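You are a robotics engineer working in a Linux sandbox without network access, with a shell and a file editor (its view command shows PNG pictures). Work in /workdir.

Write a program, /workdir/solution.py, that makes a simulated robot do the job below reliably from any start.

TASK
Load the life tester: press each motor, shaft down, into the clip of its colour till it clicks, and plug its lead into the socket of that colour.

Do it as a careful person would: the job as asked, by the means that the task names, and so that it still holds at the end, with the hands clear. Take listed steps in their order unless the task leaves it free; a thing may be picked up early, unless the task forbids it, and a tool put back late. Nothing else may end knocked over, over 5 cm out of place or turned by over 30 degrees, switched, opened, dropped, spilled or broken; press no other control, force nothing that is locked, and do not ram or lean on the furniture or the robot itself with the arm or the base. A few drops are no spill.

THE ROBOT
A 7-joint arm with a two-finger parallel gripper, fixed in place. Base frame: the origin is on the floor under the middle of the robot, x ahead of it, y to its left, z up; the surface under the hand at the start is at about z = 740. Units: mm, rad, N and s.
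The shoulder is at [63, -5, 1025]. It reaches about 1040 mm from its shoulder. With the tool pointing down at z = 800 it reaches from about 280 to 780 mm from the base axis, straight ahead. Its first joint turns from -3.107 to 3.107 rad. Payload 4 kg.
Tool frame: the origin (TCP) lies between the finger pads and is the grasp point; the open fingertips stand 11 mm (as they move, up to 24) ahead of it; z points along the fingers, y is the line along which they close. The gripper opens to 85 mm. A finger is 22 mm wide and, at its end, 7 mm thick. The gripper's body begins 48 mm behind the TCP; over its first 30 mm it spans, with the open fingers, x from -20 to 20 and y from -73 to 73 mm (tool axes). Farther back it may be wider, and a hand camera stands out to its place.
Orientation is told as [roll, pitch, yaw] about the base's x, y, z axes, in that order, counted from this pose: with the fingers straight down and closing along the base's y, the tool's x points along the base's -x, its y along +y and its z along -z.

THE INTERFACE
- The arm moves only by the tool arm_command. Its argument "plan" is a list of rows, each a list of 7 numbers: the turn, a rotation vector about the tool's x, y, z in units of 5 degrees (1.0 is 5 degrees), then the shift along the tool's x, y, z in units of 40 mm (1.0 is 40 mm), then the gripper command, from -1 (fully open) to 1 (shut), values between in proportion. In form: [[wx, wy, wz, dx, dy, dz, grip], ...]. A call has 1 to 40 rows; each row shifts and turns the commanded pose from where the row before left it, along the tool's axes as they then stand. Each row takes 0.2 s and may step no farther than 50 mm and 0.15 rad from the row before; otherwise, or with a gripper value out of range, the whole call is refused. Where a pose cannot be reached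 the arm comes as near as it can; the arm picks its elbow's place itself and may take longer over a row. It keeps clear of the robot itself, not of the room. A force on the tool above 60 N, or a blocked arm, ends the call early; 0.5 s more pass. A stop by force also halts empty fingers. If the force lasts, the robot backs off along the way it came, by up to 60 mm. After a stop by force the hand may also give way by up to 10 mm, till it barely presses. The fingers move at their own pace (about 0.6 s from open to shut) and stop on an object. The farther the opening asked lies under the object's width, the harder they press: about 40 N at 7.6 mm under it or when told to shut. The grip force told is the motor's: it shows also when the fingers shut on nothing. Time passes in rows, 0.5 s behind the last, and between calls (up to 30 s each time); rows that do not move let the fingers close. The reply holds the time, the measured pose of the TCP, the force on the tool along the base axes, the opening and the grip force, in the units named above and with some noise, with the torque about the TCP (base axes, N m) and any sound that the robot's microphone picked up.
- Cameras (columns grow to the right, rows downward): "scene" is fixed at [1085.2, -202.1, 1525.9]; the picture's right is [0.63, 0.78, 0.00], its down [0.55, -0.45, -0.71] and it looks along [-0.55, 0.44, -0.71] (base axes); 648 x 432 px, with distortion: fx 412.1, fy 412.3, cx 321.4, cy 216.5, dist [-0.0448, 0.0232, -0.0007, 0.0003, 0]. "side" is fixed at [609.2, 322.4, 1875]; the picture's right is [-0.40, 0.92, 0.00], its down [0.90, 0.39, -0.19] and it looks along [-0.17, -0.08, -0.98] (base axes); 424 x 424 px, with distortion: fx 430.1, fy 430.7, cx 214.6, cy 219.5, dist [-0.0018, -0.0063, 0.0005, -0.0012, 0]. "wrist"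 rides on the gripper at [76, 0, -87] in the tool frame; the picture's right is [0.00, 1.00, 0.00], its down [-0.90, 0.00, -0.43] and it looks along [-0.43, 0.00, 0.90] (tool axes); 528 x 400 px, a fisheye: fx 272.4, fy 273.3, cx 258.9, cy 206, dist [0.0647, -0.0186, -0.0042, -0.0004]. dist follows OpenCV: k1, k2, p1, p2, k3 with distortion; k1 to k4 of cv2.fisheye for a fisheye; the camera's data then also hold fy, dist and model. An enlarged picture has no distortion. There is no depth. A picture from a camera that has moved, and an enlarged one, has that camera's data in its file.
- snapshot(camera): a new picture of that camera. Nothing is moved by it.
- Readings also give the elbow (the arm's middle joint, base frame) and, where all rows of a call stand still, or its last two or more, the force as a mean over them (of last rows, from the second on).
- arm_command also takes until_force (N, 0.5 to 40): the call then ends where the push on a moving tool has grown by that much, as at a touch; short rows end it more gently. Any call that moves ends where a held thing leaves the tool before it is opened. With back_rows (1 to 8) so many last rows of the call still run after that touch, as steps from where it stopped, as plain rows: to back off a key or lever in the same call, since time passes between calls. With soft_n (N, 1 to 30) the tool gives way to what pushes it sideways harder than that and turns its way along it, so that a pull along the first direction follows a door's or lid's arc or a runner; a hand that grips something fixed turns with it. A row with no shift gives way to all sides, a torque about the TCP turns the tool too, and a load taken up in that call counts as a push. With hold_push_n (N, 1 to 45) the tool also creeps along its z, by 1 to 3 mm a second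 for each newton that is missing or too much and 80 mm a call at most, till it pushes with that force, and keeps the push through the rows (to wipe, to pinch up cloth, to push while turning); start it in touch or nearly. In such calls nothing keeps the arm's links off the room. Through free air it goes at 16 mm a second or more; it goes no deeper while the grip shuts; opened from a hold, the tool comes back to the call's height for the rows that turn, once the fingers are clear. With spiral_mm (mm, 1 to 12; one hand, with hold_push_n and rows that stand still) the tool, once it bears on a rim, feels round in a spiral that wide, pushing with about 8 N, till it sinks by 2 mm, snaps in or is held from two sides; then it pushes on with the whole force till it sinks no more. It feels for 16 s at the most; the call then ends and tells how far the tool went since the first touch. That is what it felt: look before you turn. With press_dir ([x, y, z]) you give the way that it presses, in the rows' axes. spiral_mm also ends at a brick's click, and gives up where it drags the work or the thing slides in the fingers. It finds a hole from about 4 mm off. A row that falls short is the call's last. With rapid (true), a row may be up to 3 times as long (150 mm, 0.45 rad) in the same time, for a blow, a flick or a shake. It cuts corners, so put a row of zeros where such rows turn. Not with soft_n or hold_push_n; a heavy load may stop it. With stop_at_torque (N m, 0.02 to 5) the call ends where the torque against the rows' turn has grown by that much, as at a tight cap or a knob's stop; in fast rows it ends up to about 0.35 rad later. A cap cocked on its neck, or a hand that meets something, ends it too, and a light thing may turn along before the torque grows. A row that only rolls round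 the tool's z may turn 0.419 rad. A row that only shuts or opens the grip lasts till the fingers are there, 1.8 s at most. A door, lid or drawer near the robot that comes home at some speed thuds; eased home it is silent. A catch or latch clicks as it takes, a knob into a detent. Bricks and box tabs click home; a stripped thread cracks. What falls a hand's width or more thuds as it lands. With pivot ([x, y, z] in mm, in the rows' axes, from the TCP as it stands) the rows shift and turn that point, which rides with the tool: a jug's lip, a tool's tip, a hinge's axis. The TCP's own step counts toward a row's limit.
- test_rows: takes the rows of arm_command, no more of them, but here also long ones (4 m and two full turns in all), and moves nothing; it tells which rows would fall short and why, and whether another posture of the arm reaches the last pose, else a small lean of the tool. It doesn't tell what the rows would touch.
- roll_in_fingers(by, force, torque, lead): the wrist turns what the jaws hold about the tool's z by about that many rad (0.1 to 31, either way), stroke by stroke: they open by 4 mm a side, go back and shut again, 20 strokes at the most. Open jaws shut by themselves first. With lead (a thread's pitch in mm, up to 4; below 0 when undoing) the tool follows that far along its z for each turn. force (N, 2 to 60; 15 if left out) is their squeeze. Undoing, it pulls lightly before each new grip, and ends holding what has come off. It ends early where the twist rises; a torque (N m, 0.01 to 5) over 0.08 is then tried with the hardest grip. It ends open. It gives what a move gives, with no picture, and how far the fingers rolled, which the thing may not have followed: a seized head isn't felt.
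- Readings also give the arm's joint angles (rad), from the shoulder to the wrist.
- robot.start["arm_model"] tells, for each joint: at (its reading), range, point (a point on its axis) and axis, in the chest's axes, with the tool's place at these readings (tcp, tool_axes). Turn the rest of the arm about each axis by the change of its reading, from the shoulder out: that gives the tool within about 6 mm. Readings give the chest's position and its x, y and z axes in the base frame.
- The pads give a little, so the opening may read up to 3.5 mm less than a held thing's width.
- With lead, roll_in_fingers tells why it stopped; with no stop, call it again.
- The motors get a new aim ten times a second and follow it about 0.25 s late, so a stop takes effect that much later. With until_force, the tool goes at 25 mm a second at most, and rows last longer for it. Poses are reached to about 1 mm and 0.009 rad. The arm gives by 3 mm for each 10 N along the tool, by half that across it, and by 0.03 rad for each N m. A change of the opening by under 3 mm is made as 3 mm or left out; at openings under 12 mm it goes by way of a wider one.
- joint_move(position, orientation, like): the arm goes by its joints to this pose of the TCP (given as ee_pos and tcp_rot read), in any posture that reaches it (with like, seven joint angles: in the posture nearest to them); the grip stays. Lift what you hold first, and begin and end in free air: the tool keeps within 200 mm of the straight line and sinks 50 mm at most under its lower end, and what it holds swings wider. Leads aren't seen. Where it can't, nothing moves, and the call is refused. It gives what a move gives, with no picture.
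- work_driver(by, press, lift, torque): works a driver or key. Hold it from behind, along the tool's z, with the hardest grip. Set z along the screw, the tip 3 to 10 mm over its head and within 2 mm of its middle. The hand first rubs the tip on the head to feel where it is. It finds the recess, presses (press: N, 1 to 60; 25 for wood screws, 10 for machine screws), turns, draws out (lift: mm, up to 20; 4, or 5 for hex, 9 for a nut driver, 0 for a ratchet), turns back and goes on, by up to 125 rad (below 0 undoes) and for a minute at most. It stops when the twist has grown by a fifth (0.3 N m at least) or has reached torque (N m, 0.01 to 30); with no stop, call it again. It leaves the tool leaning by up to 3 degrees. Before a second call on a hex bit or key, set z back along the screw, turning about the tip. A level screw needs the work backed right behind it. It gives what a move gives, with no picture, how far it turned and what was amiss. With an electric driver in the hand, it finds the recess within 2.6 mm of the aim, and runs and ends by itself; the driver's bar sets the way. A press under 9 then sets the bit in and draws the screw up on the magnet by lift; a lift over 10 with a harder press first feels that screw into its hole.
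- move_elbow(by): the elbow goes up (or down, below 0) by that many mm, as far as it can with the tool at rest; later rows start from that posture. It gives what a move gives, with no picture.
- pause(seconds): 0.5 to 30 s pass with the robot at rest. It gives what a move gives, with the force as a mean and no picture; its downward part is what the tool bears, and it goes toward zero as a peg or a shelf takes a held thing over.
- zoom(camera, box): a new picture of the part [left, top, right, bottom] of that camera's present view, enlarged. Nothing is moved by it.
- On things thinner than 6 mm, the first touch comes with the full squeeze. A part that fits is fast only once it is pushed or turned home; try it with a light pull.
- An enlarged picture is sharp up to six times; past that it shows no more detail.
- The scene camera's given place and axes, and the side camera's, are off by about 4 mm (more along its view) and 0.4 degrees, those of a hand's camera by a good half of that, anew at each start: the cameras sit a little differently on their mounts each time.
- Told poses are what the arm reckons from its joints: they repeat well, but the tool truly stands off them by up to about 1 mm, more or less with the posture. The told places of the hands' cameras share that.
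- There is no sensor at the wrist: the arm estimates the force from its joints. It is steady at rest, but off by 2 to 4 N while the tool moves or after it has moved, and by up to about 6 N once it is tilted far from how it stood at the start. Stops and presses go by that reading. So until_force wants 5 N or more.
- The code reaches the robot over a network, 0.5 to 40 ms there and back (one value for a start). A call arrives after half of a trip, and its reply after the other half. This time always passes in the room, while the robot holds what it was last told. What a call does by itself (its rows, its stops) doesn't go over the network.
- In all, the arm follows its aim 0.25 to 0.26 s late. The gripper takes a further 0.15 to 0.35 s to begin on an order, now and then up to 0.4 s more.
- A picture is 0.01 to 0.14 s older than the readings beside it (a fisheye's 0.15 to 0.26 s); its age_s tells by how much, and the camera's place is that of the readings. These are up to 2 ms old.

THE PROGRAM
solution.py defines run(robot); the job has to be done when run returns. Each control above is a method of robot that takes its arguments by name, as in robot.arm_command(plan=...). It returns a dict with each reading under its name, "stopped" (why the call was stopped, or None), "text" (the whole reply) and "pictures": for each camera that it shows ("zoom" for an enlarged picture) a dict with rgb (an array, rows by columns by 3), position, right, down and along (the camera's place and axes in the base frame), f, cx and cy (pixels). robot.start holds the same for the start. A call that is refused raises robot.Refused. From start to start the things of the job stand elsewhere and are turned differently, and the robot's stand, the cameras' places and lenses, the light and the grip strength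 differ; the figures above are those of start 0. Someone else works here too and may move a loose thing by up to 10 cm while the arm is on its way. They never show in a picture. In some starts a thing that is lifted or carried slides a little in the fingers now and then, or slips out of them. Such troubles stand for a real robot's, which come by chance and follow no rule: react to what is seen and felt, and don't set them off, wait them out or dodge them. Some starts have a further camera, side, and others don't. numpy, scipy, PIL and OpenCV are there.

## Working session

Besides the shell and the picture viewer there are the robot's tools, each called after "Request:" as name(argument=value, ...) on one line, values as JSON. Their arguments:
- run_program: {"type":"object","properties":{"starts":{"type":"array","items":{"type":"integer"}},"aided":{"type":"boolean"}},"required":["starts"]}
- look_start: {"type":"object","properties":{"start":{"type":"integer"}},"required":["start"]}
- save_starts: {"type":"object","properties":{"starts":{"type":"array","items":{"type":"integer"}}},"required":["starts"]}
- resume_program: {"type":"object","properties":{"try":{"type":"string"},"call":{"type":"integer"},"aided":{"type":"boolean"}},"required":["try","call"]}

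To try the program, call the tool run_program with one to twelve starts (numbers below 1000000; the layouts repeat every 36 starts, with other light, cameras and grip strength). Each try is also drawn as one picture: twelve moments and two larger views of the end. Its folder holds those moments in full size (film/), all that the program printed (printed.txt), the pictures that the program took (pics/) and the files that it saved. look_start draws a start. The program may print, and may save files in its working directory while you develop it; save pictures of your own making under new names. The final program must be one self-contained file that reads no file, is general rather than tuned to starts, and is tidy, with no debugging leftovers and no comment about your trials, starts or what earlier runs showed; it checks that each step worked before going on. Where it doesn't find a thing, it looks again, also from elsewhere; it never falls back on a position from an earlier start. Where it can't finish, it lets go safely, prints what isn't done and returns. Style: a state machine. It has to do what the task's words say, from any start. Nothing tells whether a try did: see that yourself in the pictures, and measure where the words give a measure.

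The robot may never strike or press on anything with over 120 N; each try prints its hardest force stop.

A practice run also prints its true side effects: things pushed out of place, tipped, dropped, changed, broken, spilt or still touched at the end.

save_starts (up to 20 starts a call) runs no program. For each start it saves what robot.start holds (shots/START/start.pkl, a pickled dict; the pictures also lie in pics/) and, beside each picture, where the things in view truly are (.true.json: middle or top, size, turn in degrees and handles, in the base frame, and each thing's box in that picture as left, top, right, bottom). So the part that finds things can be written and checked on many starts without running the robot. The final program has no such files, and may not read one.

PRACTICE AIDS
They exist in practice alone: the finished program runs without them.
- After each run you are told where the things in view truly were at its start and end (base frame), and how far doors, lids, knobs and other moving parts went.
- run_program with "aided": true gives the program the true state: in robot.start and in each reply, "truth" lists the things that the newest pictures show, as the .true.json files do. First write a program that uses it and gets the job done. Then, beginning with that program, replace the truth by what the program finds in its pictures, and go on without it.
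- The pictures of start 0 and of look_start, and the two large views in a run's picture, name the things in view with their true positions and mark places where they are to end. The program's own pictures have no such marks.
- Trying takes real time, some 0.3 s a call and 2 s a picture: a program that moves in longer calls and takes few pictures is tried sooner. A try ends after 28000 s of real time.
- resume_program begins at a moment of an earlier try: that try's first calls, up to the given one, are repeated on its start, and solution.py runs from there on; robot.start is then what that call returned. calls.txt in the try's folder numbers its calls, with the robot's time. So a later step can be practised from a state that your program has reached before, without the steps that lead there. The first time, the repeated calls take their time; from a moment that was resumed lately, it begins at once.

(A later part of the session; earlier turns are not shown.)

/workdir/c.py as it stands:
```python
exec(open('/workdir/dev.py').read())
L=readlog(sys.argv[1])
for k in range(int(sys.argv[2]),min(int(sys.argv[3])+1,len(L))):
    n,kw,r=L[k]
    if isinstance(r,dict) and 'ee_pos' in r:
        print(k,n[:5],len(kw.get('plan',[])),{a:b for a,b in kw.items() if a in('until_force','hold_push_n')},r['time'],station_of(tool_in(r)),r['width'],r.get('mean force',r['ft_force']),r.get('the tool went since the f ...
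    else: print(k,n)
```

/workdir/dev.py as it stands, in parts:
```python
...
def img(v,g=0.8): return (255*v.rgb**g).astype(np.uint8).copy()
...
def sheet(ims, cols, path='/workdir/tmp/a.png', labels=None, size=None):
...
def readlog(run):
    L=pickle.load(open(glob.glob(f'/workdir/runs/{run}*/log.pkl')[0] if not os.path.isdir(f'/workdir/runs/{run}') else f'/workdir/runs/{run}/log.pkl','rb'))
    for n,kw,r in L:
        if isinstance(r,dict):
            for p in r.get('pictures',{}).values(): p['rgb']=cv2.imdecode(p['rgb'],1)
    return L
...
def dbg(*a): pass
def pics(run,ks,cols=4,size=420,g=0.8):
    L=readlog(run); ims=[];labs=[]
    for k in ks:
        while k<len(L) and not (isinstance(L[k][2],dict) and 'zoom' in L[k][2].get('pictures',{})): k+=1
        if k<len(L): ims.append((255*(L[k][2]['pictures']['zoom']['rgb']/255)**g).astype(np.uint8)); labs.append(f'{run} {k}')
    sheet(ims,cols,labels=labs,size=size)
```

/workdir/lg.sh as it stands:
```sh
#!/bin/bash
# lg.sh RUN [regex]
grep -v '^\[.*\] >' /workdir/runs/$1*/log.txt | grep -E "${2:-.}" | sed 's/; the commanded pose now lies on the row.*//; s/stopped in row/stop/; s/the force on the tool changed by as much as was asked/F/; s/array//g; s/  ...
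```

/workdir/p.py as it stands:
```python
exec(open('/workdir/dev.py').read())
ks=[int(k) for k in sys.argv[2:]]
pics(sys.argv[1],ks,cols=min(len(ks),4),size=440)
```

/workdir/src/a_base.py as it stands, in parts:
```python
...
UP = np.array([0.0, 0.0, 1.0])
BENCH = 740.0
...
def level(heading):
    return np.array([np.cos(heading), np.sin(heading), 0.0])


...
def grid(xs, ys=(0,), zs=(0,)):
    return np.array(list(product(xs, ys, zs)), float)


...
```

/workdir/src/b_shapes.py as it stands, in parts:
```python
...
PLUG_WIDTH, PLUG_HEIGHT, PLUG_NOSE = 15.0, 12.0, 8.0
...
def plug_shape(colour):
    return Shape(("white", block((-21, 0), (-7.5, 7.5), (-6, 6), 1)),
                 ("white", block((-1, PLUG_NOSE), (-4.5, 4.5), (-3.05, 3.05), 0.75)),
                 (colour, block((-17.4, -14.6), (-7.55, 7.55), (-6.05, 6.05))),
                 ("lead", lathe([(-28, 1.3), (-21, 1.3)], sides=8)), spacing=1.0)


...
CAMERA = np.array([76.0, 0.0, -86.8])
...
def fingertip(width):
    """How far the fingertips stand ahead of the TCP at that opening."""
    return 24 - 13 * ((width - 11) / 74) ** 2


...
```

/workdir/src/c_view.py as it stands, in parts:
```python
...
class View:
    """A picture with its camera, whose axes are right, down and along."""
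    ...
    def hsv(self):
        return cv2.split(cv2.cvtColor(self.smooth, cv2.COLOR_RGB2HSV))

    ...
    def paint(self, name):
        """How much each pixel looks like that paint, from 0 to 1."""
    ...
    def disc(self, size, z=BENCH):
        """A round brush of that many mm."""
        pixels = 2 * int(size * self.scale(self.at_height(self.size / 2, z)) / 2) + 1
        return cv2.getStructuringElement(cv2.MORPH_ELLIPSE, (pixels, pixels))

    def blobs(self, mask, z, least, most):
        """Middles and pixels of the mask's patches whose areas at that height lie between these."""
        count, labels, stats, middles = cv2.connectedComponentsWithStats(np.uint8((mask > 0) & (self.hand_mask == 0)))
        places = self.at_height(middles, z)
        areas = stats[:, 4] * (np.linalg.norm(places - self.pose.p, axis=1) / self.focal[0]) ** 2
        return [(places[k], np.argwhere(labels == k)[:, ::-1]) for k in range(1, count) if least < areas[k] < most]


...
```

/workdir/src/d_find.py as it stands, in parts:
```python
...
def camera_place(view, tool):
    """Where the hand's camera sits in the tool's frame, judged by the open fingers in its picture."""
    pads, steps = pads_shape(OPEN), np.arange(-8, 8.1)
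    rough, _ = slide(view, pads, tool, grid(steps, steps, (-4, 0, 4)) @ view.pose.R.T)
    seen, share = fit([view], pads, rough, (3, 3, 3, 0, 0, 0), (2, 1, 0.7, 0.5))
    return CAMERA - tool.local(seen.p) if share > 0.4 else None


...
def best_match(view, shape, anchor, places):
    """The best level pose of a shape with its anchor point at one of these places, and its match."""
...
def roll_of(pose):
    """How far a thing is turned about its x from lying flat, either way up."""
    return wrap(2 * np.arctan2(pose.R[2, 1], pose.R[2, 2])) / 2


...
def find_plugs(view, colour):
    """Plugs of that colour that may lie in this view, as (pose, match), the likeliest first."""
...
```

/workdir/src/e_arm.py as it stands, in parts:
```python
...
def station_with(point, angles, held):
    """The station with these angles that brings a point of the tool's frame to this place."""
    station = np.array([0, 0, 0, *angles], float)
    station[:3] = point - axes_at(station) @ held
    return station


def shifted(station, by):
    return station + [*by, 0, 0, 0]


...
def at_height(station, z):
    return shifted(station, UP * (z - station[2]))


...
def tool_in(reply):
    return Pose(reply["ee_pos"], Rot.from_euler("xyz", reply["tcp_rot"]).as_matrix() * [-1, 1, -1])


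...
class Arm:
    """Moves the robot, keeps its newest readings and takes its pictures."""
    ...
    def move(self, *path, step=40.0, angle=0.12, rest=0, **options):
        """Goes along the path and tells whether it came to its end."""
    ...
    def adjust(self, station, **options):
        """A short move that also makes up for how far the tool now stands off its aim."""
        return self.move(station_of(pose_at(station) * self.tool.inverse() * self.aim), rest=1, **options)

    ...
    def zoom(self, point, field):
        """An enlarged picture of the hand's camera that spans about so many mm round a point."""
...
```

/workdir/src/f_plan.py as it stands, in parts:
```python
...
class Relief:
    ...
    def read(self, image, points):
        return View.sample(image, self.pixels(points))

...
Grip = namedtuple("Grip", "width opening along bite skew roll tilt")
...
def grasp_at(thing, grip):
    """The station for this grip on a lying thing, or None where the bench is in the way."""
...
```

View /workdir/tmp/a.png

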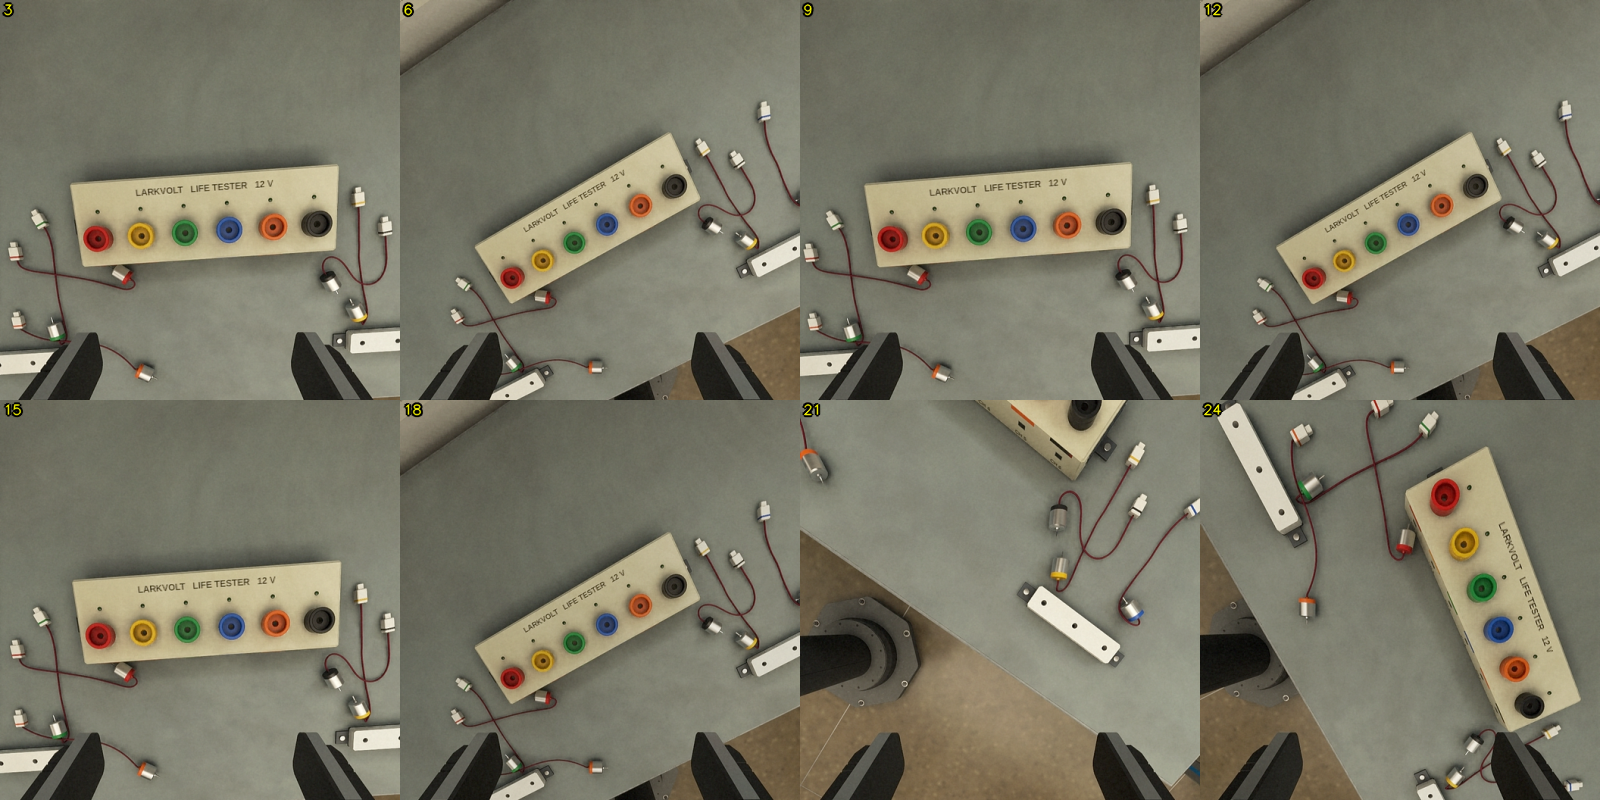

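View /workdir/tmp/b.png

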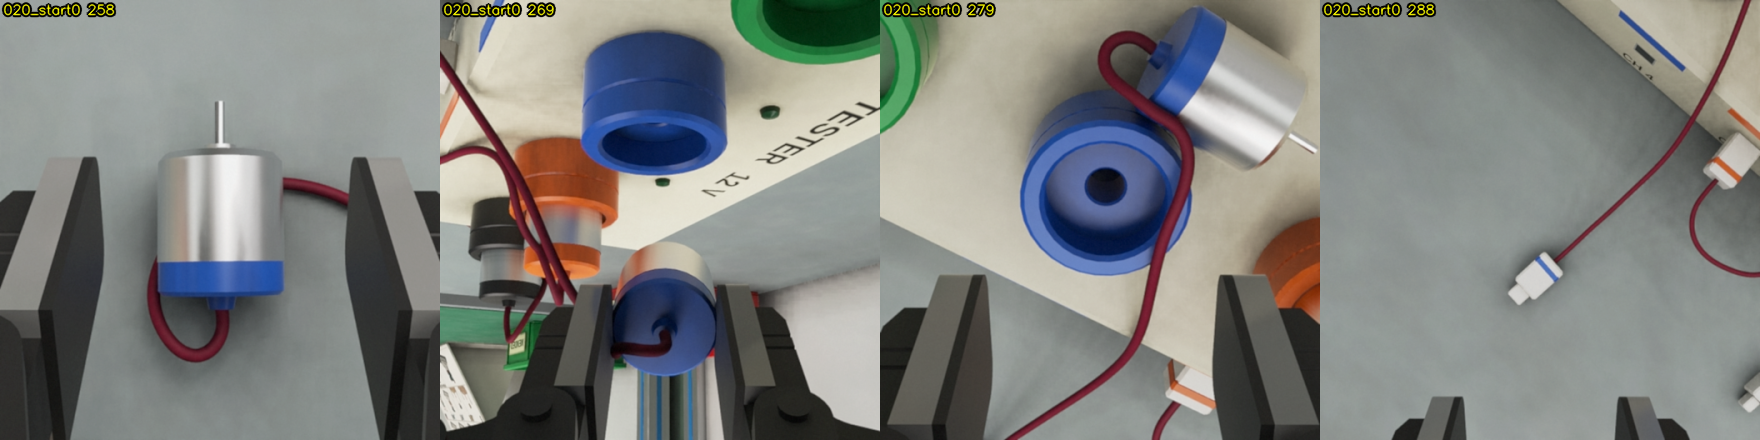

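```bash
cd /workdir && python p.py 020_start0 41 183 407 587 596 701 711 737 && cp tmp/a.png tmp/b.png && python p.py 020_start0 438 453 471 478 489 512 77 115
```

```text
(no output)
```

View /workdir/tmp/b.png

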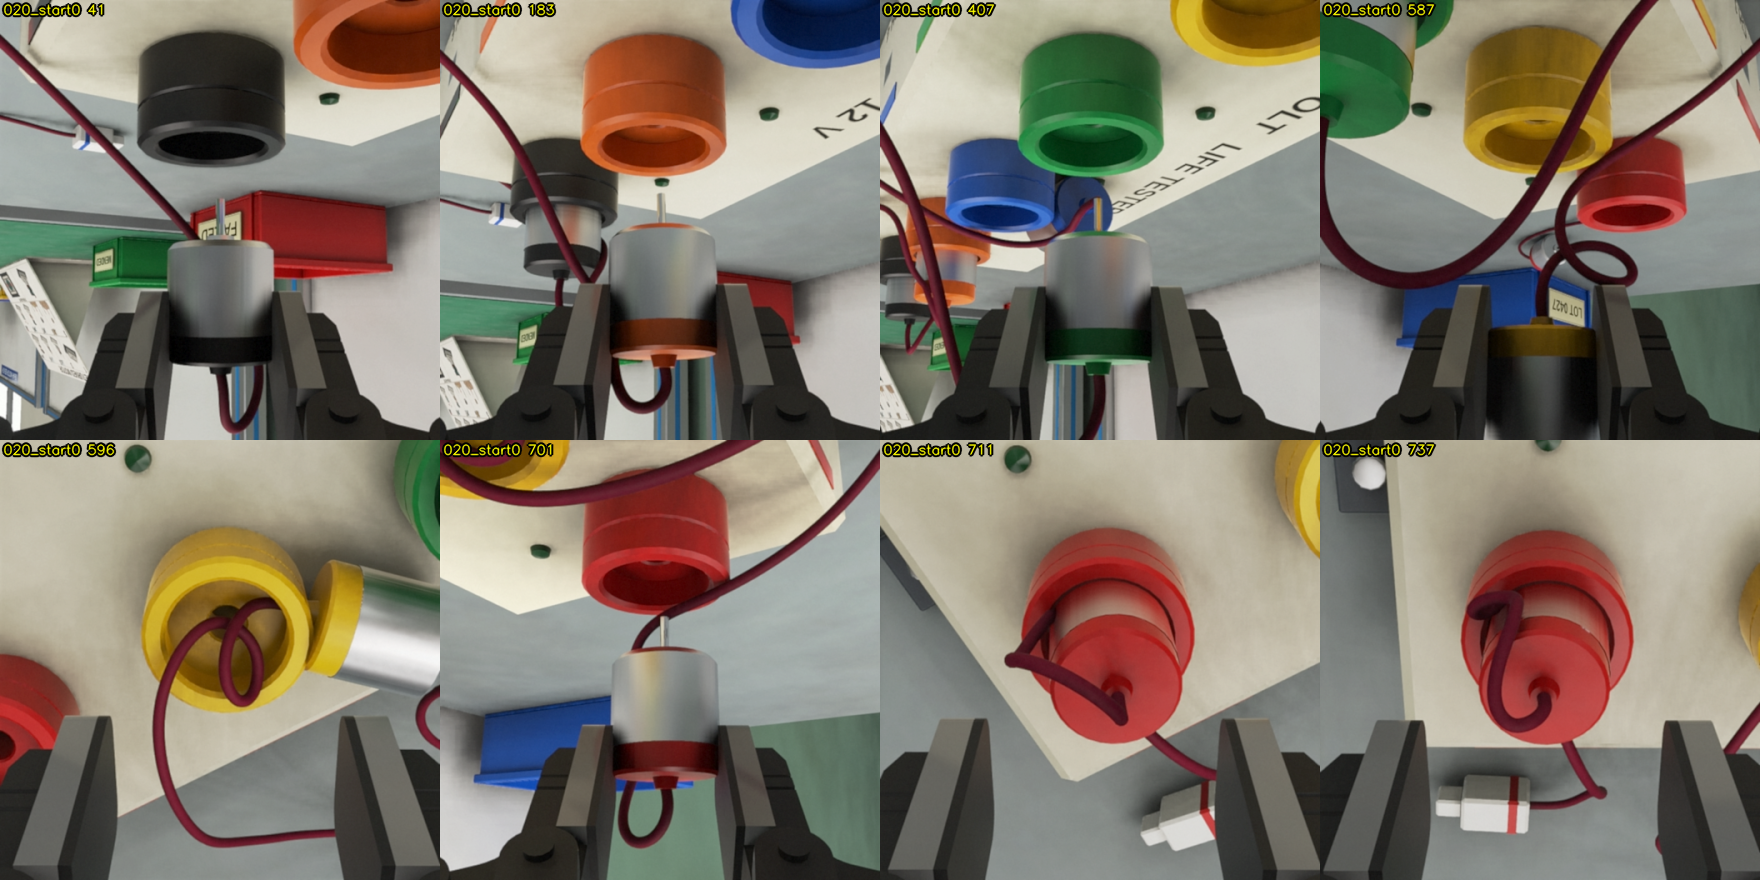

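View /workdir/tmp/a.png

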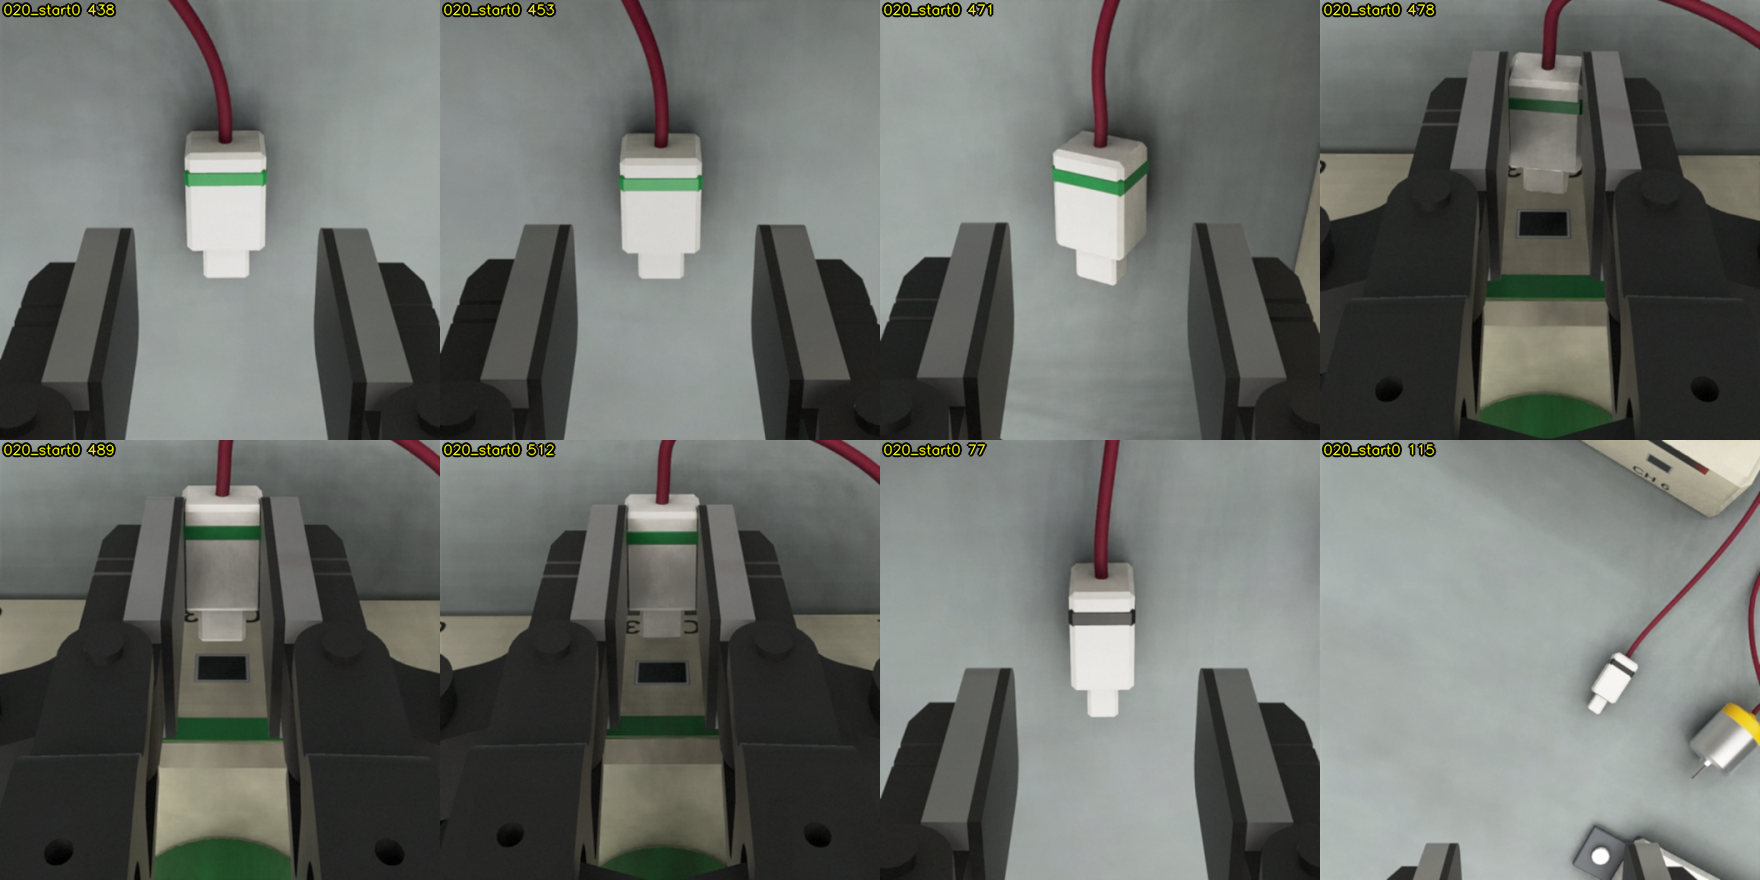

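```bash
cd /workdir && python p.py 020_start0 238 255 558 573 576 672 687 690; python c.py 020_start0 441 446; python c.py 020_start0 456 460; python c.py 020_start0 474 478;  python c.py 020_start0 261 268; grep -n -A22 'def tip' src_old1/g_job.py src_old1/f_plan.py | head -60; cat mkex.py ex7.py
```

```text
441 arm_c 1 {} 818.8 [480.7  239.2  767.3    0.87  -0.     0.01] 14.8 [0.27, 0.38, 2.3]   
442 arm_c 1 {'until_force': 8} 820.5 [480.5  239.5  797.4    0.87  -0.     0.01] 14.8 [0.1, -0.3, 1.2]   
443 arm_c 27 {} 823.0 [488.9  249.1  796.9    2.1   -0.     0.01] 0.0 [-0.7, -0.1, 0.9]   stopped in row 11: the held thing left the tool; t
444 arm_c 1 {'until_force': 8} 823.7 [488.9  249.1  796.9    2.1   -0.     0.01] 0.0 [-0.92, 0.07, 0.93]   
445 arm_c 1 {} 824.9 [488.9  249.1  796.9    2.1   -0.     0.01] 27.0 [-0.96, 0.06, 0.93]   
446 arm_c 3 {} 826.0 [488.9  248.9  832.5    2.1   -0.     0.01] 27.0 [0.2, 0.9, -0.9]   
456 arm_c 1 {} 842.0 [495.7  243.7  767.9    1.32  -0.     0.06] 14.8 [-0.58, 0.88, 3.19]   
457 arm_c 1 {'until_force': 8} 843.7 [496.2  245.2  796.9    1.31   0.     0.02] 14.8 [-0.6, 0.6, 0.8]   
458 arm_c 23 {} 847.9 [498.6  261.   797.1   -2.71  -0.     0.  ] 0.0 [-1.1, 1.1, 2.6]   stopped in row 20: the held thing left the tool; t
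459 arm_c 1 {'until_force': 8} 848.6 [498.7  260.9  797.    -2.71  -0.     0.  ] 0.0 [-0.75, 0.85, 2.21]   
460 arm_c 1 {} 849.8 [498.7  260.9  797.1   -2.72  -0.     0.  ] 27.0 [-0.67, 0.83, 2.16]   
474 arm_c 1 {} 886.8 [542.3  259.3  770.5    2.46  -0.     0.01] 15.6 [-0.06, 1.07, 2.51]   
475 arm_c 1 {'until_force': 8} 888.6 [541.2  260.   800.4    2.45   0.     0.02] 15.6 [-2.0, 0.6, 1.2]   
476 arm_c 14 {} 891.9 [500.2  263.   796.5   -2.36   0.     0.  ] 15.6 [1.1, -0.3, 0.3]   
477 arm_c 3 {'until_force': 8} 894.4 [526.   289.2  788.4   -2.35   0.     0.  ] 15.6 [-1.14, -0.29, 1.04]   
478 zoom
261 arm_c 1 {} 536.7 [531.3  211.   766.3   -1.21  -0.     0.84] 24.7 [-3.43, -0.74, 1.16]   
262 arm_c 7 {'until_force': 10} 547.0 [ 532.2   209.2  1009.7    -1.23    0.      0.77] 24.7 [-2.9, -0.4, -1.0]   
263 arm_c 1 {} 547.7 [ 532.1   209.5  1039.2    -1.23    0.      0.77] 24.7 [-3.7, -1.0, -0.9]   
264 joint 0 {} 555.5 [ 481.9   162.5  1103.7     0.78    0.     -0.  ] 24.7 [0.5, 0.2, 0.0]   
265 arm_c 5 {} 557.1 [ 481.9   162.5  1103.7     0.78    0.     -0.  ] 24.7 [0.48, 0.19, -0.04]   
266 arm_c 18 {} 561.2 [554.1  232.2  899.7    0.78  -0.    -0.  ] 24.7 [0.8, -1.9, -0.1]   
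267 arm_c 19 {} 565.6 [586.3  280.6  891.3    2.88   0.    -0.85] 24.7 [0.0, 0.5, -0.2]   
268 arm_c 3 {'until_force': 10} 568.0 [608.3  301.6  867.9    2.88   0.    -0.85] 24.7 [-1.08, 1.25, 0.95]   
exec(open('/workdir/dev.py').read())
w=load(int(sys.argv[2]))['pictures']['wrist']; WR={k:np.asarray(w[k]).tolist() for k in ('f','fy','cx','cy','dist','model')}
s=''.join(open(f).read() for f in sorted(glob.glob('src/[a-f]_*.py')))+f'\nWR={WR!r}\n'+open(sys.argv[1]).read()+open('src/z_log.py').read()
open('solution.py','w').write(s)
import pickle
def run(robot):
    robot.start['pictures']={'wrist':dict(rgb=np.zeros((400,528,3),np.uint8),position=[0,0,0],right=[1,0,0],down=[0,1,0],along=[0,0,1],**WR)}
    A=Arm(robot); A.camera=CAMERA-[0.69,-.09,-.45]; A.opening=A.width
    T=Tester(upright([599.9,0.3,810.5],-0.0015),dict(zip(['red','yellow','green','blue','orange','black'],SLOTS)),None)
    for c,turns in (('orange',(0.8,0.8,-1.6,-1.6)),):
        cap=T.seated(c); h=0.0
        for by in turns:
            g=station_with(cap.p-UP*9,(-by/2,0,0),[0,0,fingertip(24.6)])
            sp,q=A.joints.rate([[at_height(g,930),g]]); A.go_over(at_height(g,930),q[0])
            A.opening=38; A.move(shifted(g,UP*30)); A.move(g,until_force=8); A.grip(0); dbg('w',A.width)
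            for k in range(4):
                ok=A.move(g+[0,0,0,by*(k+1)/4,0,0],stop_at_torque=0.6,rest=1); dbg(ok,A.station[3],_LOG[-1][2]['moment'],A.force)
                if not ok: break
            A.grip(38); A.move(shifted(A.station,UP*40))
            v=A.look(T.clip(c)([-110,0,-60]),290,260)
            dbg([(t['name'],t['centre'],t.get('yaw')) for t in _LOG[-1][2]['truth'] if 'orange' in t['name']])
```

View /workdir/tmp/a.png

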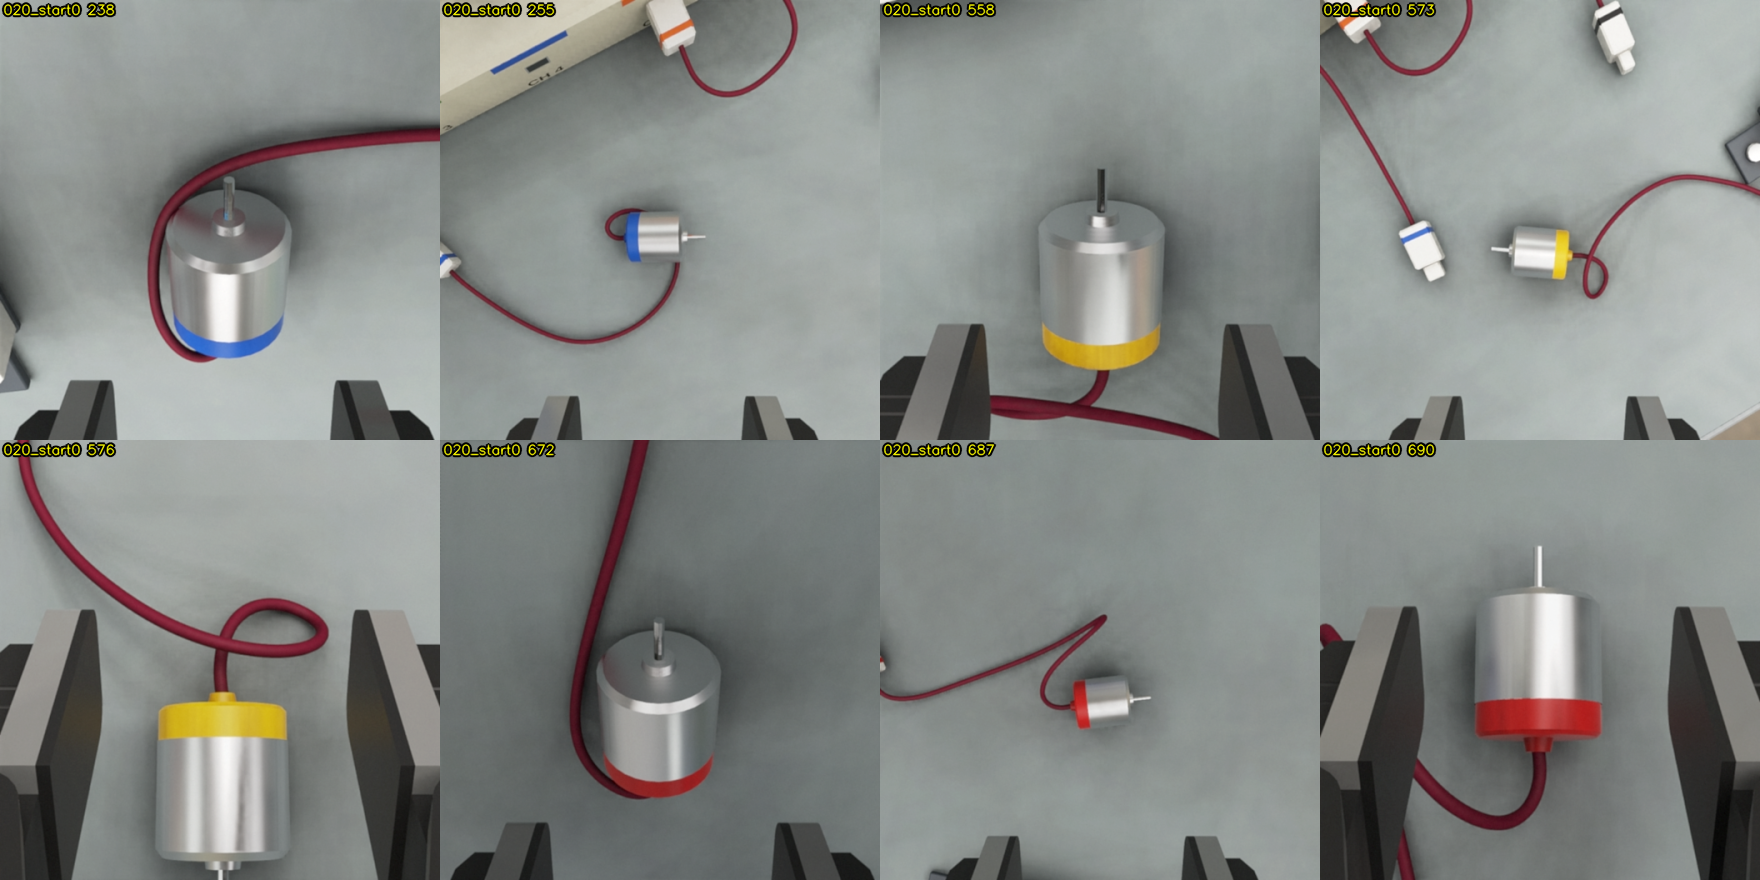

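```bash
cd /workdir
python - <<'E'
exec(open('/workdir/dev.py').read())
L=readlog('020_start0'); st=L[0][2]; T=tool_in(st); print(camera_place(View(st['pictures']['wrist'],T(CAMERA)),T))
E
sed -n 76,80p runs/020_start0/calls.txt | cut -c1-150
cat > ex8.py <<'E'
def run(robot):
    robot.start['pictures']={'wrist':dict(rgb=np.zeros((400,528,3),np.uint8),position=[0,0,0],right=[1,0,0],down=[0,1,0],along=[0,0,1],**WR)}
    A=Arm(robot); A.camera=np.array(CAM); A.opening=27
    hover=A.station
    def see():
        p=A.tool.p.copy(); p[2]=BENCH+6
        v=A.zoom(p,110)
        f=find_plugs(v,'black')
        dbg([(q.p,round(q.heading,2),round(roll_of(q),2),round(m,2)) for q,m in f])
        return f[0][0]
    for sign in (1,-1,-1,1):
        plug=see()
        if abs(roll_of(plug))<0.3:
            g=grasp_at(plug,Grip(15,27,-5,3.2,np.pi,0,0))
            A.pause=robot.pause(seconds=5); plug=see()
            break
        mid=plug([-10,0,0]); side=sign*level(plug.heading+np.pi/2)
        pivot=np.array([*mid[:2],BENCH+0.5])+5.5*side
        h=plug.heading+np.pi
        arc=[station_with(pivot+17.8*(np.sin(a)*side+np.cos(a)*UP)-1.5*UP,(h,0,0),[0,0,fingertip(0)]) for a in np.linspace(-0.666,0.905,9)]
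        A.opening=0
        A.move(shifted(arc[0],UP*15),rest=4)
        A.adjust(arc[0],until_force=8); dbg(A.tool.p-arc[0][:3],A.force)
        for k in (2,4,6,8):
            A.move(*arc[k-1:k+1],step=2); dbg(A.tool.p-arc[k][:3],A.force)
        A.move(shifted(A.station,UP*6),step=2)
        A.opening=27
        A.move(at_height(A.station,hover[2]),rest=3)
E
echo
```

```text
[ 72.81   0.25 -89.46]
76 159.1 s arm_command
77 159.2 s zoom
78 160.3 s arm_command
79 162.2 s arm_command
80 163.3 s arm_command
```

```bash
cd /workdir && sed -i 's/np.array(CAM)/np.array([72.81,0.25,-89.46])/' ex8.py && python mkex.py ex8.py 0 && python -c "import ast;ast.parse(open('solution.py').read())"
```

```text
(no output)
```

Request:
resume_program(try="020_start0", call=76, aided=true)

```text
start 0: the program ran to its end; ended at 159 s after 1 calls; force stops 0; side effects: none; picture: runs/021_start0/film.png
truly, at the start (base frame, mm): motor lead middle [442.0, 634.0, 749.0]; red test motor middle [443.0, 686.0, 752.0], turned -8.0 degrees; red-banded plug middle [451.0, 565.0, 746.0], turned -43.0 degrees; motor lead middle [726.0, 103.0, 751.0]; yellow test motor middle [683.0, 53.0, 752.0], turned -59.0 degrees; yellow-banded plug middle [796.0, 176.0, 746.0], turned -73.0 degrees; motor lead middle [386.0, 353.0, 745.0]; green test motor middle [394.0, 330.0, 752.0], turned 67.0 degrees; green-banded plug middle [402.0, 451.0, 746.0], turned -23.0 degrees; motor lead middle [801.0, 3.0, 745.0]; blue test motor middle [770.0, -36.0, 752.0], turned 35.0 degrees; blue-banded plug middle [882.0, 89.0, 746.0], turned -46.0 degrees; motor lead middle [272.0, 536.0, 744.0]; orange test motor middle [238.0, 496.0, 752.0], turned 71.0 degrees; orange-banded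 plug middle [351.0, 619.0, 746.0], turned -51.0 degrees; motor lead middle [773.0, 28.0, 743.0]
truly, at the end (base frame, mm): motor lead middle [442.0, 634.0, 749.0]; red test motor middle [443.0, 686.0, 752.0], turned -8.0 degrees; red-banded plug middle [451.0, 565.0, 746.0], turned -43.0 degrees; motor lead middle [726.0, 103.0, 751.0]; yellow test motor middle [683.0, 53.0, 752.0], turned -59.0 degrees; yellow-banded plug middle [796.0, 176.0, 746.0], turned -73.0 degrees; motor lead middle [386.0, 353.0, 745.0]; green test motor middle [394.0, 330.0, 752.0], turned 67.0 degrees; green-banded plug middle [402.0, 451.0, 746.0], turned -23.0 degrees; motor lead middle [801.0, 3.0, 745.0]; blue test motor middle [770.0, -36.0, 752.0], turned 35.0 degrees; blue-banded plug middle [882.0, 89.0, 746.0], turned -46.0 degrees; motor lead middle [272.0, 536.0, 744.0]; orange test motor middle [238.0, 496.0, 752.0], turned 71.0 degrees; orange-banded plug middle [351.0, 619.0, 746.0], turned -51.0 degrees; motor lead middle [710.0, 165.0, 787.0]
CRASH Traceback (most recent call last):
  File "solution.py", line 1177, in run
    try: _run(s)
         ~~~~^^^
  File "solution.py", line 1135, in run
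    plug=see()
  File "solution.py", line 1133, in see
    return f[0][0]
           ~^^^
IndexError: list index out of range

calls 2 setbacks []
```

```bash
cd /workdir && python - <<'E'
exec(open('/workdir/dev.py').read())
L=readlog('021_start0'); r=L[0][2]; T=tool_in(r); cam=np.array([72.81,0.25,-89.46])
v=View(L[1][2]['pictures']['zoom'],T(cam),T,r['width'])
print(v.grey, v.size)
sheet([img(v),(255*v.paint('white'))[...,None].repeat(3,2).astype(np.uint8),(255*v.paint('black'))[...,None].repeat(3,2).astype(np.uint8),(255*v.hand_mask)[...,None].repeat(3,2).astype(np.uint8)],4,size=330)
E
```

```text
0.4453345537185669 [528 528]
```

View /workdir/tmp/a.png

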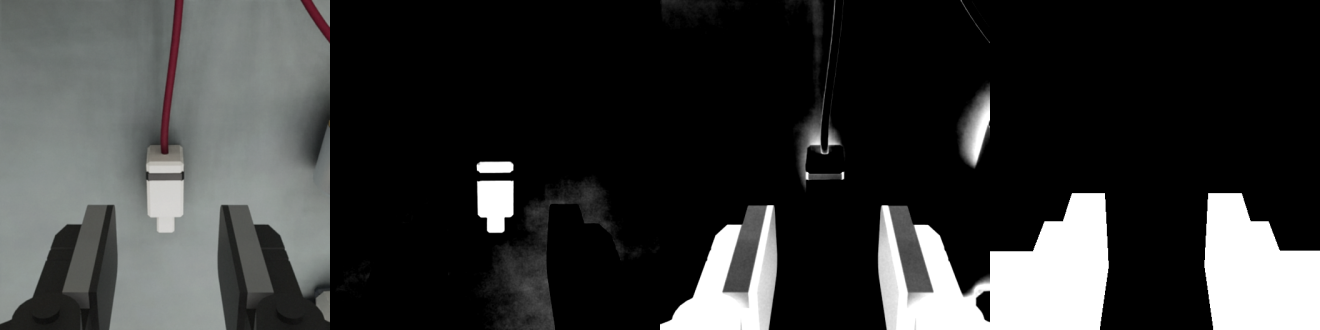

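```bash
cd /workdir && python - <<'E'
exec(open('/workdir/dev.py').read())
L=readlog('021_start0'); r=L[0][2]; T=tool_in(r); cam=np.array([72.81,0.25,-89.46])
view=View(L[1][2]['pictures']['zoom'],T(cam),T,r['width']); colour='black'
white = cv2.morphologyEx(np.uint8(view.paint("white") > 0.5), cv2.MORPH_CLOSE, view.disc(5))
band = np.uint8(view.paint(colour) > 0.3) & white
print(view.disc(5).shape, band.sum())
for place, px in view.blobs(cv2.morphologyEx(band, cv2.MORPH_OPEN, view.disc(1.2)), BENCH + PLUG_HEIGHT, 1, 1200):
    places = place + grid(np.arange(-9, 9.1, 1.5), np.arange(-9, 9.1, 1.5), [-PLUG_HEIGHT / 2])
    pose, match = best_match(view, plug_shape(colour), [-16, 0, 0], places); print(place,len(px),match,pose.heading)
E
```

```text
(23, 23) 210
[639.94 102.79 752.  ] 97 0.41520583629608154 -2.617993877991495
```

```bash
cd /workdir && python - <<'E'
exec(open('/workdir/dev.py').read())
L=readlog('021_start0'); r=L[0][2]; T=tool_in(r); cam=np.array([72.81,0.25,-89.46])
view=View(L[1][2]['pictures']['zoom'],T(cam),T,r['width']); colour='black'
np.set_printoptions(linewidth=250)
print(view.paint('black')[268:296:2,260]); print(view.paint('white')[268:296:2,260]); print(view.hsv[2][268:296:2,260]/view.grey)
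E
```

```text
[0.   0.   0.   0.   0.   0.31 0.31 0.28 0.26 0.29 0.   0.   0.   0.  ]
[1.   1.   1.   1.   0.73 0.   0.   0.   0.   0.   0.   1.   1.   1.  ]
[1.75 1.75 1.75 1.75 1.41 0.59 0.6  0.61 0.62 0.6  1.01 1.71 1.75 1.75]
```

```bash
cd /workdir && sed -i 's/band = np.uint8(view.paint(colour) > 0.3) & white/band = np.uint8(view.paint(colour) > (0.05 if colour == "black" else 0.3)) \& white/' src/d_find.py && grep -n 'band =' src/d_find.py && python mkex.py ex8.py 0
```

```text
111:    band = np.uint8(view.paint(colour) > (0.05 if colour == "black" else 0.3)) & white
```

Request:
resume_program(try="020_start0", call=76, aided=true)

```text
start 0: the program ran to its end; ended at 204 s after 36 calls; force stops 0; side effects: none; picture: runs/022_start0/film.png
truly, at the start (base frame, mm): motor lead middle [442.0, 634.0, 749.0]; red test motor middle [443.0, 686.0, 752.0], turned -8.0 degrees; red-banded plug middle [451.0, 565.0, 746.0], turned -43.0 degrees; motor lead middle [726.0, 103.0, 751.0]; yellow test motor middle [683.0, 53.0, 752.0], turned -59.0 degrees; yellow-banded plug middle [796.0, 176.0, 746.0], turned -73.0 degrees; motor lead middle [386.0, 353.0, 745.0]; green test motor middle [394.0, 330.0, 752.0], turned 67.0 degrees; green-banded plug middle [402.0, 451.0, 746.0], turned -23.0 degrees; motor lead middle [801.0, 3.0, 745.0]; blue test motor middle [770.0, -36.0, 752.0], turned 35.0 degrees; blue-banded plug middle [882.0, 89.0, 746.0], turned -46.0 degrees; motor lead middle [272.0, 536.0, 744.0]; orange test motor middle [238.0, 496.0, 752.0], turned 71.0 degrees; orange-banded plug middle [351.0, 619.0, 746.0], turned -51.0 degrees; motor lead middle [773.0, 28.0, 743.0]
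truly, at the end (base frame, mm): motor lead middle [442.0, 634.0, 749.0]; red test motor middle [443.0, 686.0, 752.0], turned -8.0 degrees; red-banded plug middle [451.0, 565.0, 746.0], turned -43.0 degrees; motor lead middle [726.0, 103.0, 751.0]; yellow test motor middle [683.0, 53.0, 752.0], turned -59.0 degrees; yellow-banded plug middle [796.0, 176.0, 746.0], turned -73.0 degrees; motor lead middle [386.0, 353.0, 745.0]; green test motor middle [394.0, 330.0, 752.0], turned 67.0 degrees; green-banded plug middle [402.0, 451.0, 746.0], turned -23.0 degrees; motor lead middle [801.0, 3.0, 745.0]; blue test motor middle [770.0, -36.0, 752.0], turned 35.0 degrees; blue-banded plug middle [882.0, 89.0, 746.0], turned -46.0 degrees; motor lead middle [272.0, 536.0, 744.0]; orange test motor middle [238.0, 496.0, 752.0], turned 71.0 degrees; orange-banded plug middle [351.0, 619.0, 746.0], turned -51.0 degrees; motor lead middle [706.0, 166.0, 787.0]
calls 37 setbacks []
```

```bash
cd /workdir && ./lg.sh 022_start0; python p.py 022_start0 1 10 19 28
```

```text
[1] [(([630.3, 91.8, 748.1]), -2.47, 1.57, 0.7)]
[3] [0. -0.5 1.9] [-0.6 0.8 4.9]
[4] [-0.2 0.2 -0.3] [-0.1 1.2 0.4]
[5] [-0.8 0.1 0.3] [-1.4 1.5 0.4]
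[6] [-0.4 -0. -0.5] [-1.4 0.6 1.2]
[7] [-0.2 0.5 -0.2] [-0.5 1.3 1.5]
[10] [(([631. , 90.8, 747.7]), -2.47, 1.57, 0.64)]
[12] [-0. 0.3 2.2] [-2.3 -0.6 6. ]
[13] [-0.5 0.2 -0.2] [-0.7 0.1 0.4]
[14] [-0.4 -0.1 0. ] [-0.2 0.3 1.2]
[15] [-0.6 0.1 0.7] [0.1 0.9 4. ]
[16] [-1.9 1.8 3.9] [-1.1 1.2 8.1]
[19] [(([626.6, 94.3, 748.6]), -2.52, 1.57, 0.58)]
[21] [0.3 -0.6 2.1] [-1. -0.4 5.6]
[22] [-0.5 0.2 -0.5] [1.5 -0.1 1.8]
[23] [-0.6 0.2 -0.2] [0.3 -1. 1.4]
[24] [-0.3 -0.4 0.9] [0. -0.2 3.3]
[25] [-1. 0.8 4.4] [-2.9 0.8 8.9]
[28] [(([621.8, 97.8, 748.3]), -2.57, -1.57, 0.59)]
[30] [-0.4 0.3 2.1] [-1.1 -0.3 7.2]
[31] [-0.3 -0.2 -0.3] [-1.8 1.7 0.7]
[32] [-0.7 -0.5 -0.6] [-1.5 2. 1. ]
[33] [-0.8 -0. 0.7] [-0.4 3.1 4.2]
[34] [1.9 -2.9 3.5] [-0.7 -1.8 7.3]
```

View /workdir/tmp/a.png

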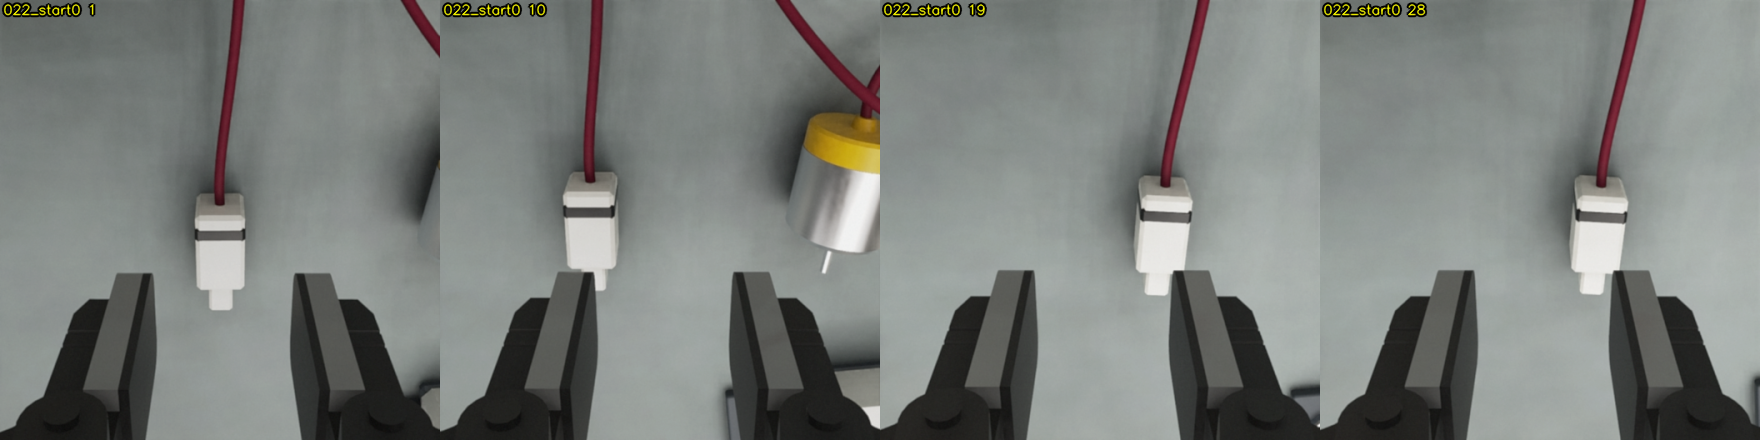

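```bash
cd /workdir && cat > ex8.py <<'E'
def run(robot):
    robot.start['pictures']={'wrist':dict(rgb=np.zeros((400,528,3),np.uint8),position=[0,0,0],right=[1,0,0],down=[0,1,0],along=[0,0,1],**WR)}
    A=Arm(robot); A.camera=np.array([72.81,0.25,-89.46]); A.opening=27
    hover=A.station; last=[A.tool.p*[1,1,0]+UP*746]
    def see():
        v=A.zoom(last[0],130)
        f=find_plugs(v,'black')
        dbg([(q.p,round(q.heading,2),round(roll_of(q),2),round(m,2)) for q,m in f]); last[0]=f[0][0].p
        return f[0][0]
    for how,sign in (('flat',-1),('flat',1),('corner',-1),('corner',1)):
        plug=see()
        if abs(roll_of(plug))<0.3:
            robot.pause(seconds=5); plug=see()
            break
        mid=plug([-10,0,0]); side=sign*level(plug.heading+np.pi/2)
        base=np.array([*mid[:2],BENCH]); h=plug.heading+np.pi
        if how=='flat': pts=[base+side*y+UP*z for y,z in zip(np.linspace(-3,23,9),[11,11,11,11,11,11,10.5,9.5,8.5])]
        else: pts=[base+side*(5+6.3+16*np.sin(a))+UP*(16*np.cos(a)-4) for a in np.linspace(-0.35,0.9,9)]
        arc=[station_with(p,(h,0,0),[0,0,fingertip(0)]) for p in pts]
        A.opening=0
        A.move(shifted(arc[0],UP*15),rest=4)
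        A.adjust(arc[0],until_force=12); dbg(how,A.tool.p-arc[0][:3],A.force)
        for k in (2,4,6,8):
            A.move(*arc[k-1:k+1],step=2); dbg('  tip z',round(A.tool.p[2]-fingertip(0)-BENCH,1),'lag',round((A.tool.p-arc[k][:3])@side,1),'F',round(A.force@side,1),A.force[2])
        A.zoom(base,70)
        A.move(shifted(A.station,UP*8),step=2)
        A.opening=36
        A.move(at_height(shifted(A.station,-8*side),hover[2]),rest=3)
    see()
E
python mkex.py ex8.py 0
```

```text
(no output)
```

Request:
resume_program(try="020_start0", call=76, aided=true)

```text
start 0: the program ran to its end; ended at 200 s after 34 calls; force stops 0; side effects: none; picture: runs/023_start0/film.png
truly, at the start (base frame, mm): motor lead middle [442.0, 634.0, 749.0]; red test motor middle [443.0, 686.0, 752.0], turned -8.0 degrees; red-banded plug middle [451.0, 565.0, 746.0], turned -43.0 degrees; motor lead middle [726.0, 103.0, 751.0]; yellow test motor middle [683.0, 53.0, 752.0], turned -59.0 degrees; yellow-banded plug middle [796.0, 176.0, 746.0], turned -73.0 degrees; motor lead middle [386.0, 353.0, 745.0]; green test motor middle [394.0, 330.0, 752.0], turned 67.0 degrees; green-banded plug middle [402.0, 451.0, 746.0], turned -23.0 degrees; motor lead middle [801.0, 3.0, 745.0]; blue test motor middle [770.0, -36.0, 752.0], turned 35.0 degrees; blue-banded plug middle [882.0, 89.0, 746.0], turned -46.0 degrees; motor lead middle [272.0, 536.0, 744.0]; orange test motor middle [238.0, 496.0, 752.0], turned 71.0 degrees; orange-banded plug middle [351.0, 619.0, 746.0], turned -51.0 degrees; motor lead middle [773.0, 28.0, 743.0]
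truly, at the end (base frame, mm): motor lead middle [442.0, 634.0, 749.0]; red test motor middle [443.0, 686.0, 752.0], turned -8.0 degrees; red-banded plug middle [451.0, 565.0, 746.0], turned -43.0 degrees; motor lead middle [726.0, 103.0, 751.0]; yellow test motor middle [683.0, 53.0, 752.0], turned -59.0 degrees; yellow-banded plug middle [796.0, 176.0, 746.0], turned -73.0 degrees; motor lead middle [386.0, 353.0, 745.0]; green test motor middle [394.0, 330.0, 752.0], turned 67.0 degrees; green-banded plug middle [402.0, 451.0, 746.0], turned -23.0 degrees; motor lead middle [801.0, 3.0, 745.0]; blue test motor middle [770.0, -36.0, 752.0], turned 35.0 degrees; blue-banded plug middle [882.0, 89.0, 746.0], turned -46.0 degrees; motor lead middle [272.0, 536.0, 744.0]; orange test motor middle [238.0, 496.0, 752.0], turned 71.0 degrees; orange-banded plug middle [351.0, 619.0, 746.0], turned -51.0 degrees; motor lead middle [706.0, 163.0, 787.0]
calls 35 setbacks []
```

```bash
cd /workdir && ./lg.sh 023_start0; python - <<'E'
exec(open('/workdir/dev.py').read())
L=readlog('023_start0'); ks=[k for k,x in enumerate(L) if x[0]=='zoom']; pics('023_start0',ks[:10],cols=5,size=330)
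E
```

```text
[1] [(([630.3, 91.8, 748. ]), -2.47, 1.56, 0.69)]
[3] flat [-0.1 -0.4 3.8] [-3.8 0.5 8.2]
[4] tip z 14.9 lag -2.7 F -2.4 5.9
[5] tip z 15.0 lag -3.6 F -3.1 6.0
[6] tip z 15.2 lag -3.3 F -3.0 6.7
[7] tip z 15.0 lag -4.7 F -3.8 9.4
[11] [(([611.7, 113.2, 748.4]), -2.62, 1.57, 0.7)]
[13] flat [-0.3 0.8 4. ] [-3.2 -1.5 10.1]
[14] tip z 15.1 lag -2.7 F -4.1 8.2
[15] tip z 15.0 lag -2.9 F -4.7 7.6
[16] tip z 15.2 lag -3.1 F -4.7 8.0
[17] tip z 15.2 lag -3.8 F -6.5 11.3
[21] [(([624.1, 90. , 747.8]), -2.62, -1.56, 0.66)]
[23] corner [-0.1 -0.2 3.8] [-3.1 0.8 8.6]
[24] tip z 15.5 lag -1.1 F 0.6 6.7
[25] tip z 14.6 lag 1.1 F 1.5 6.1
[26] tip z 9.2 lag 0.4 F -0.3 1.4
[27] tip z 6.2 lag 0.7 F -0.7 0.9
[31] [(([620.4, 95.7, 746.3]), -2.72, 0.02, 0.67)]
[33] [(([620.9, 95.9, 747.4]), -2.72, 0.05, 0.75)]
[34] [(([620.4, 95.6, 746.3]), -2.72, 0.02, 0.67)]
```

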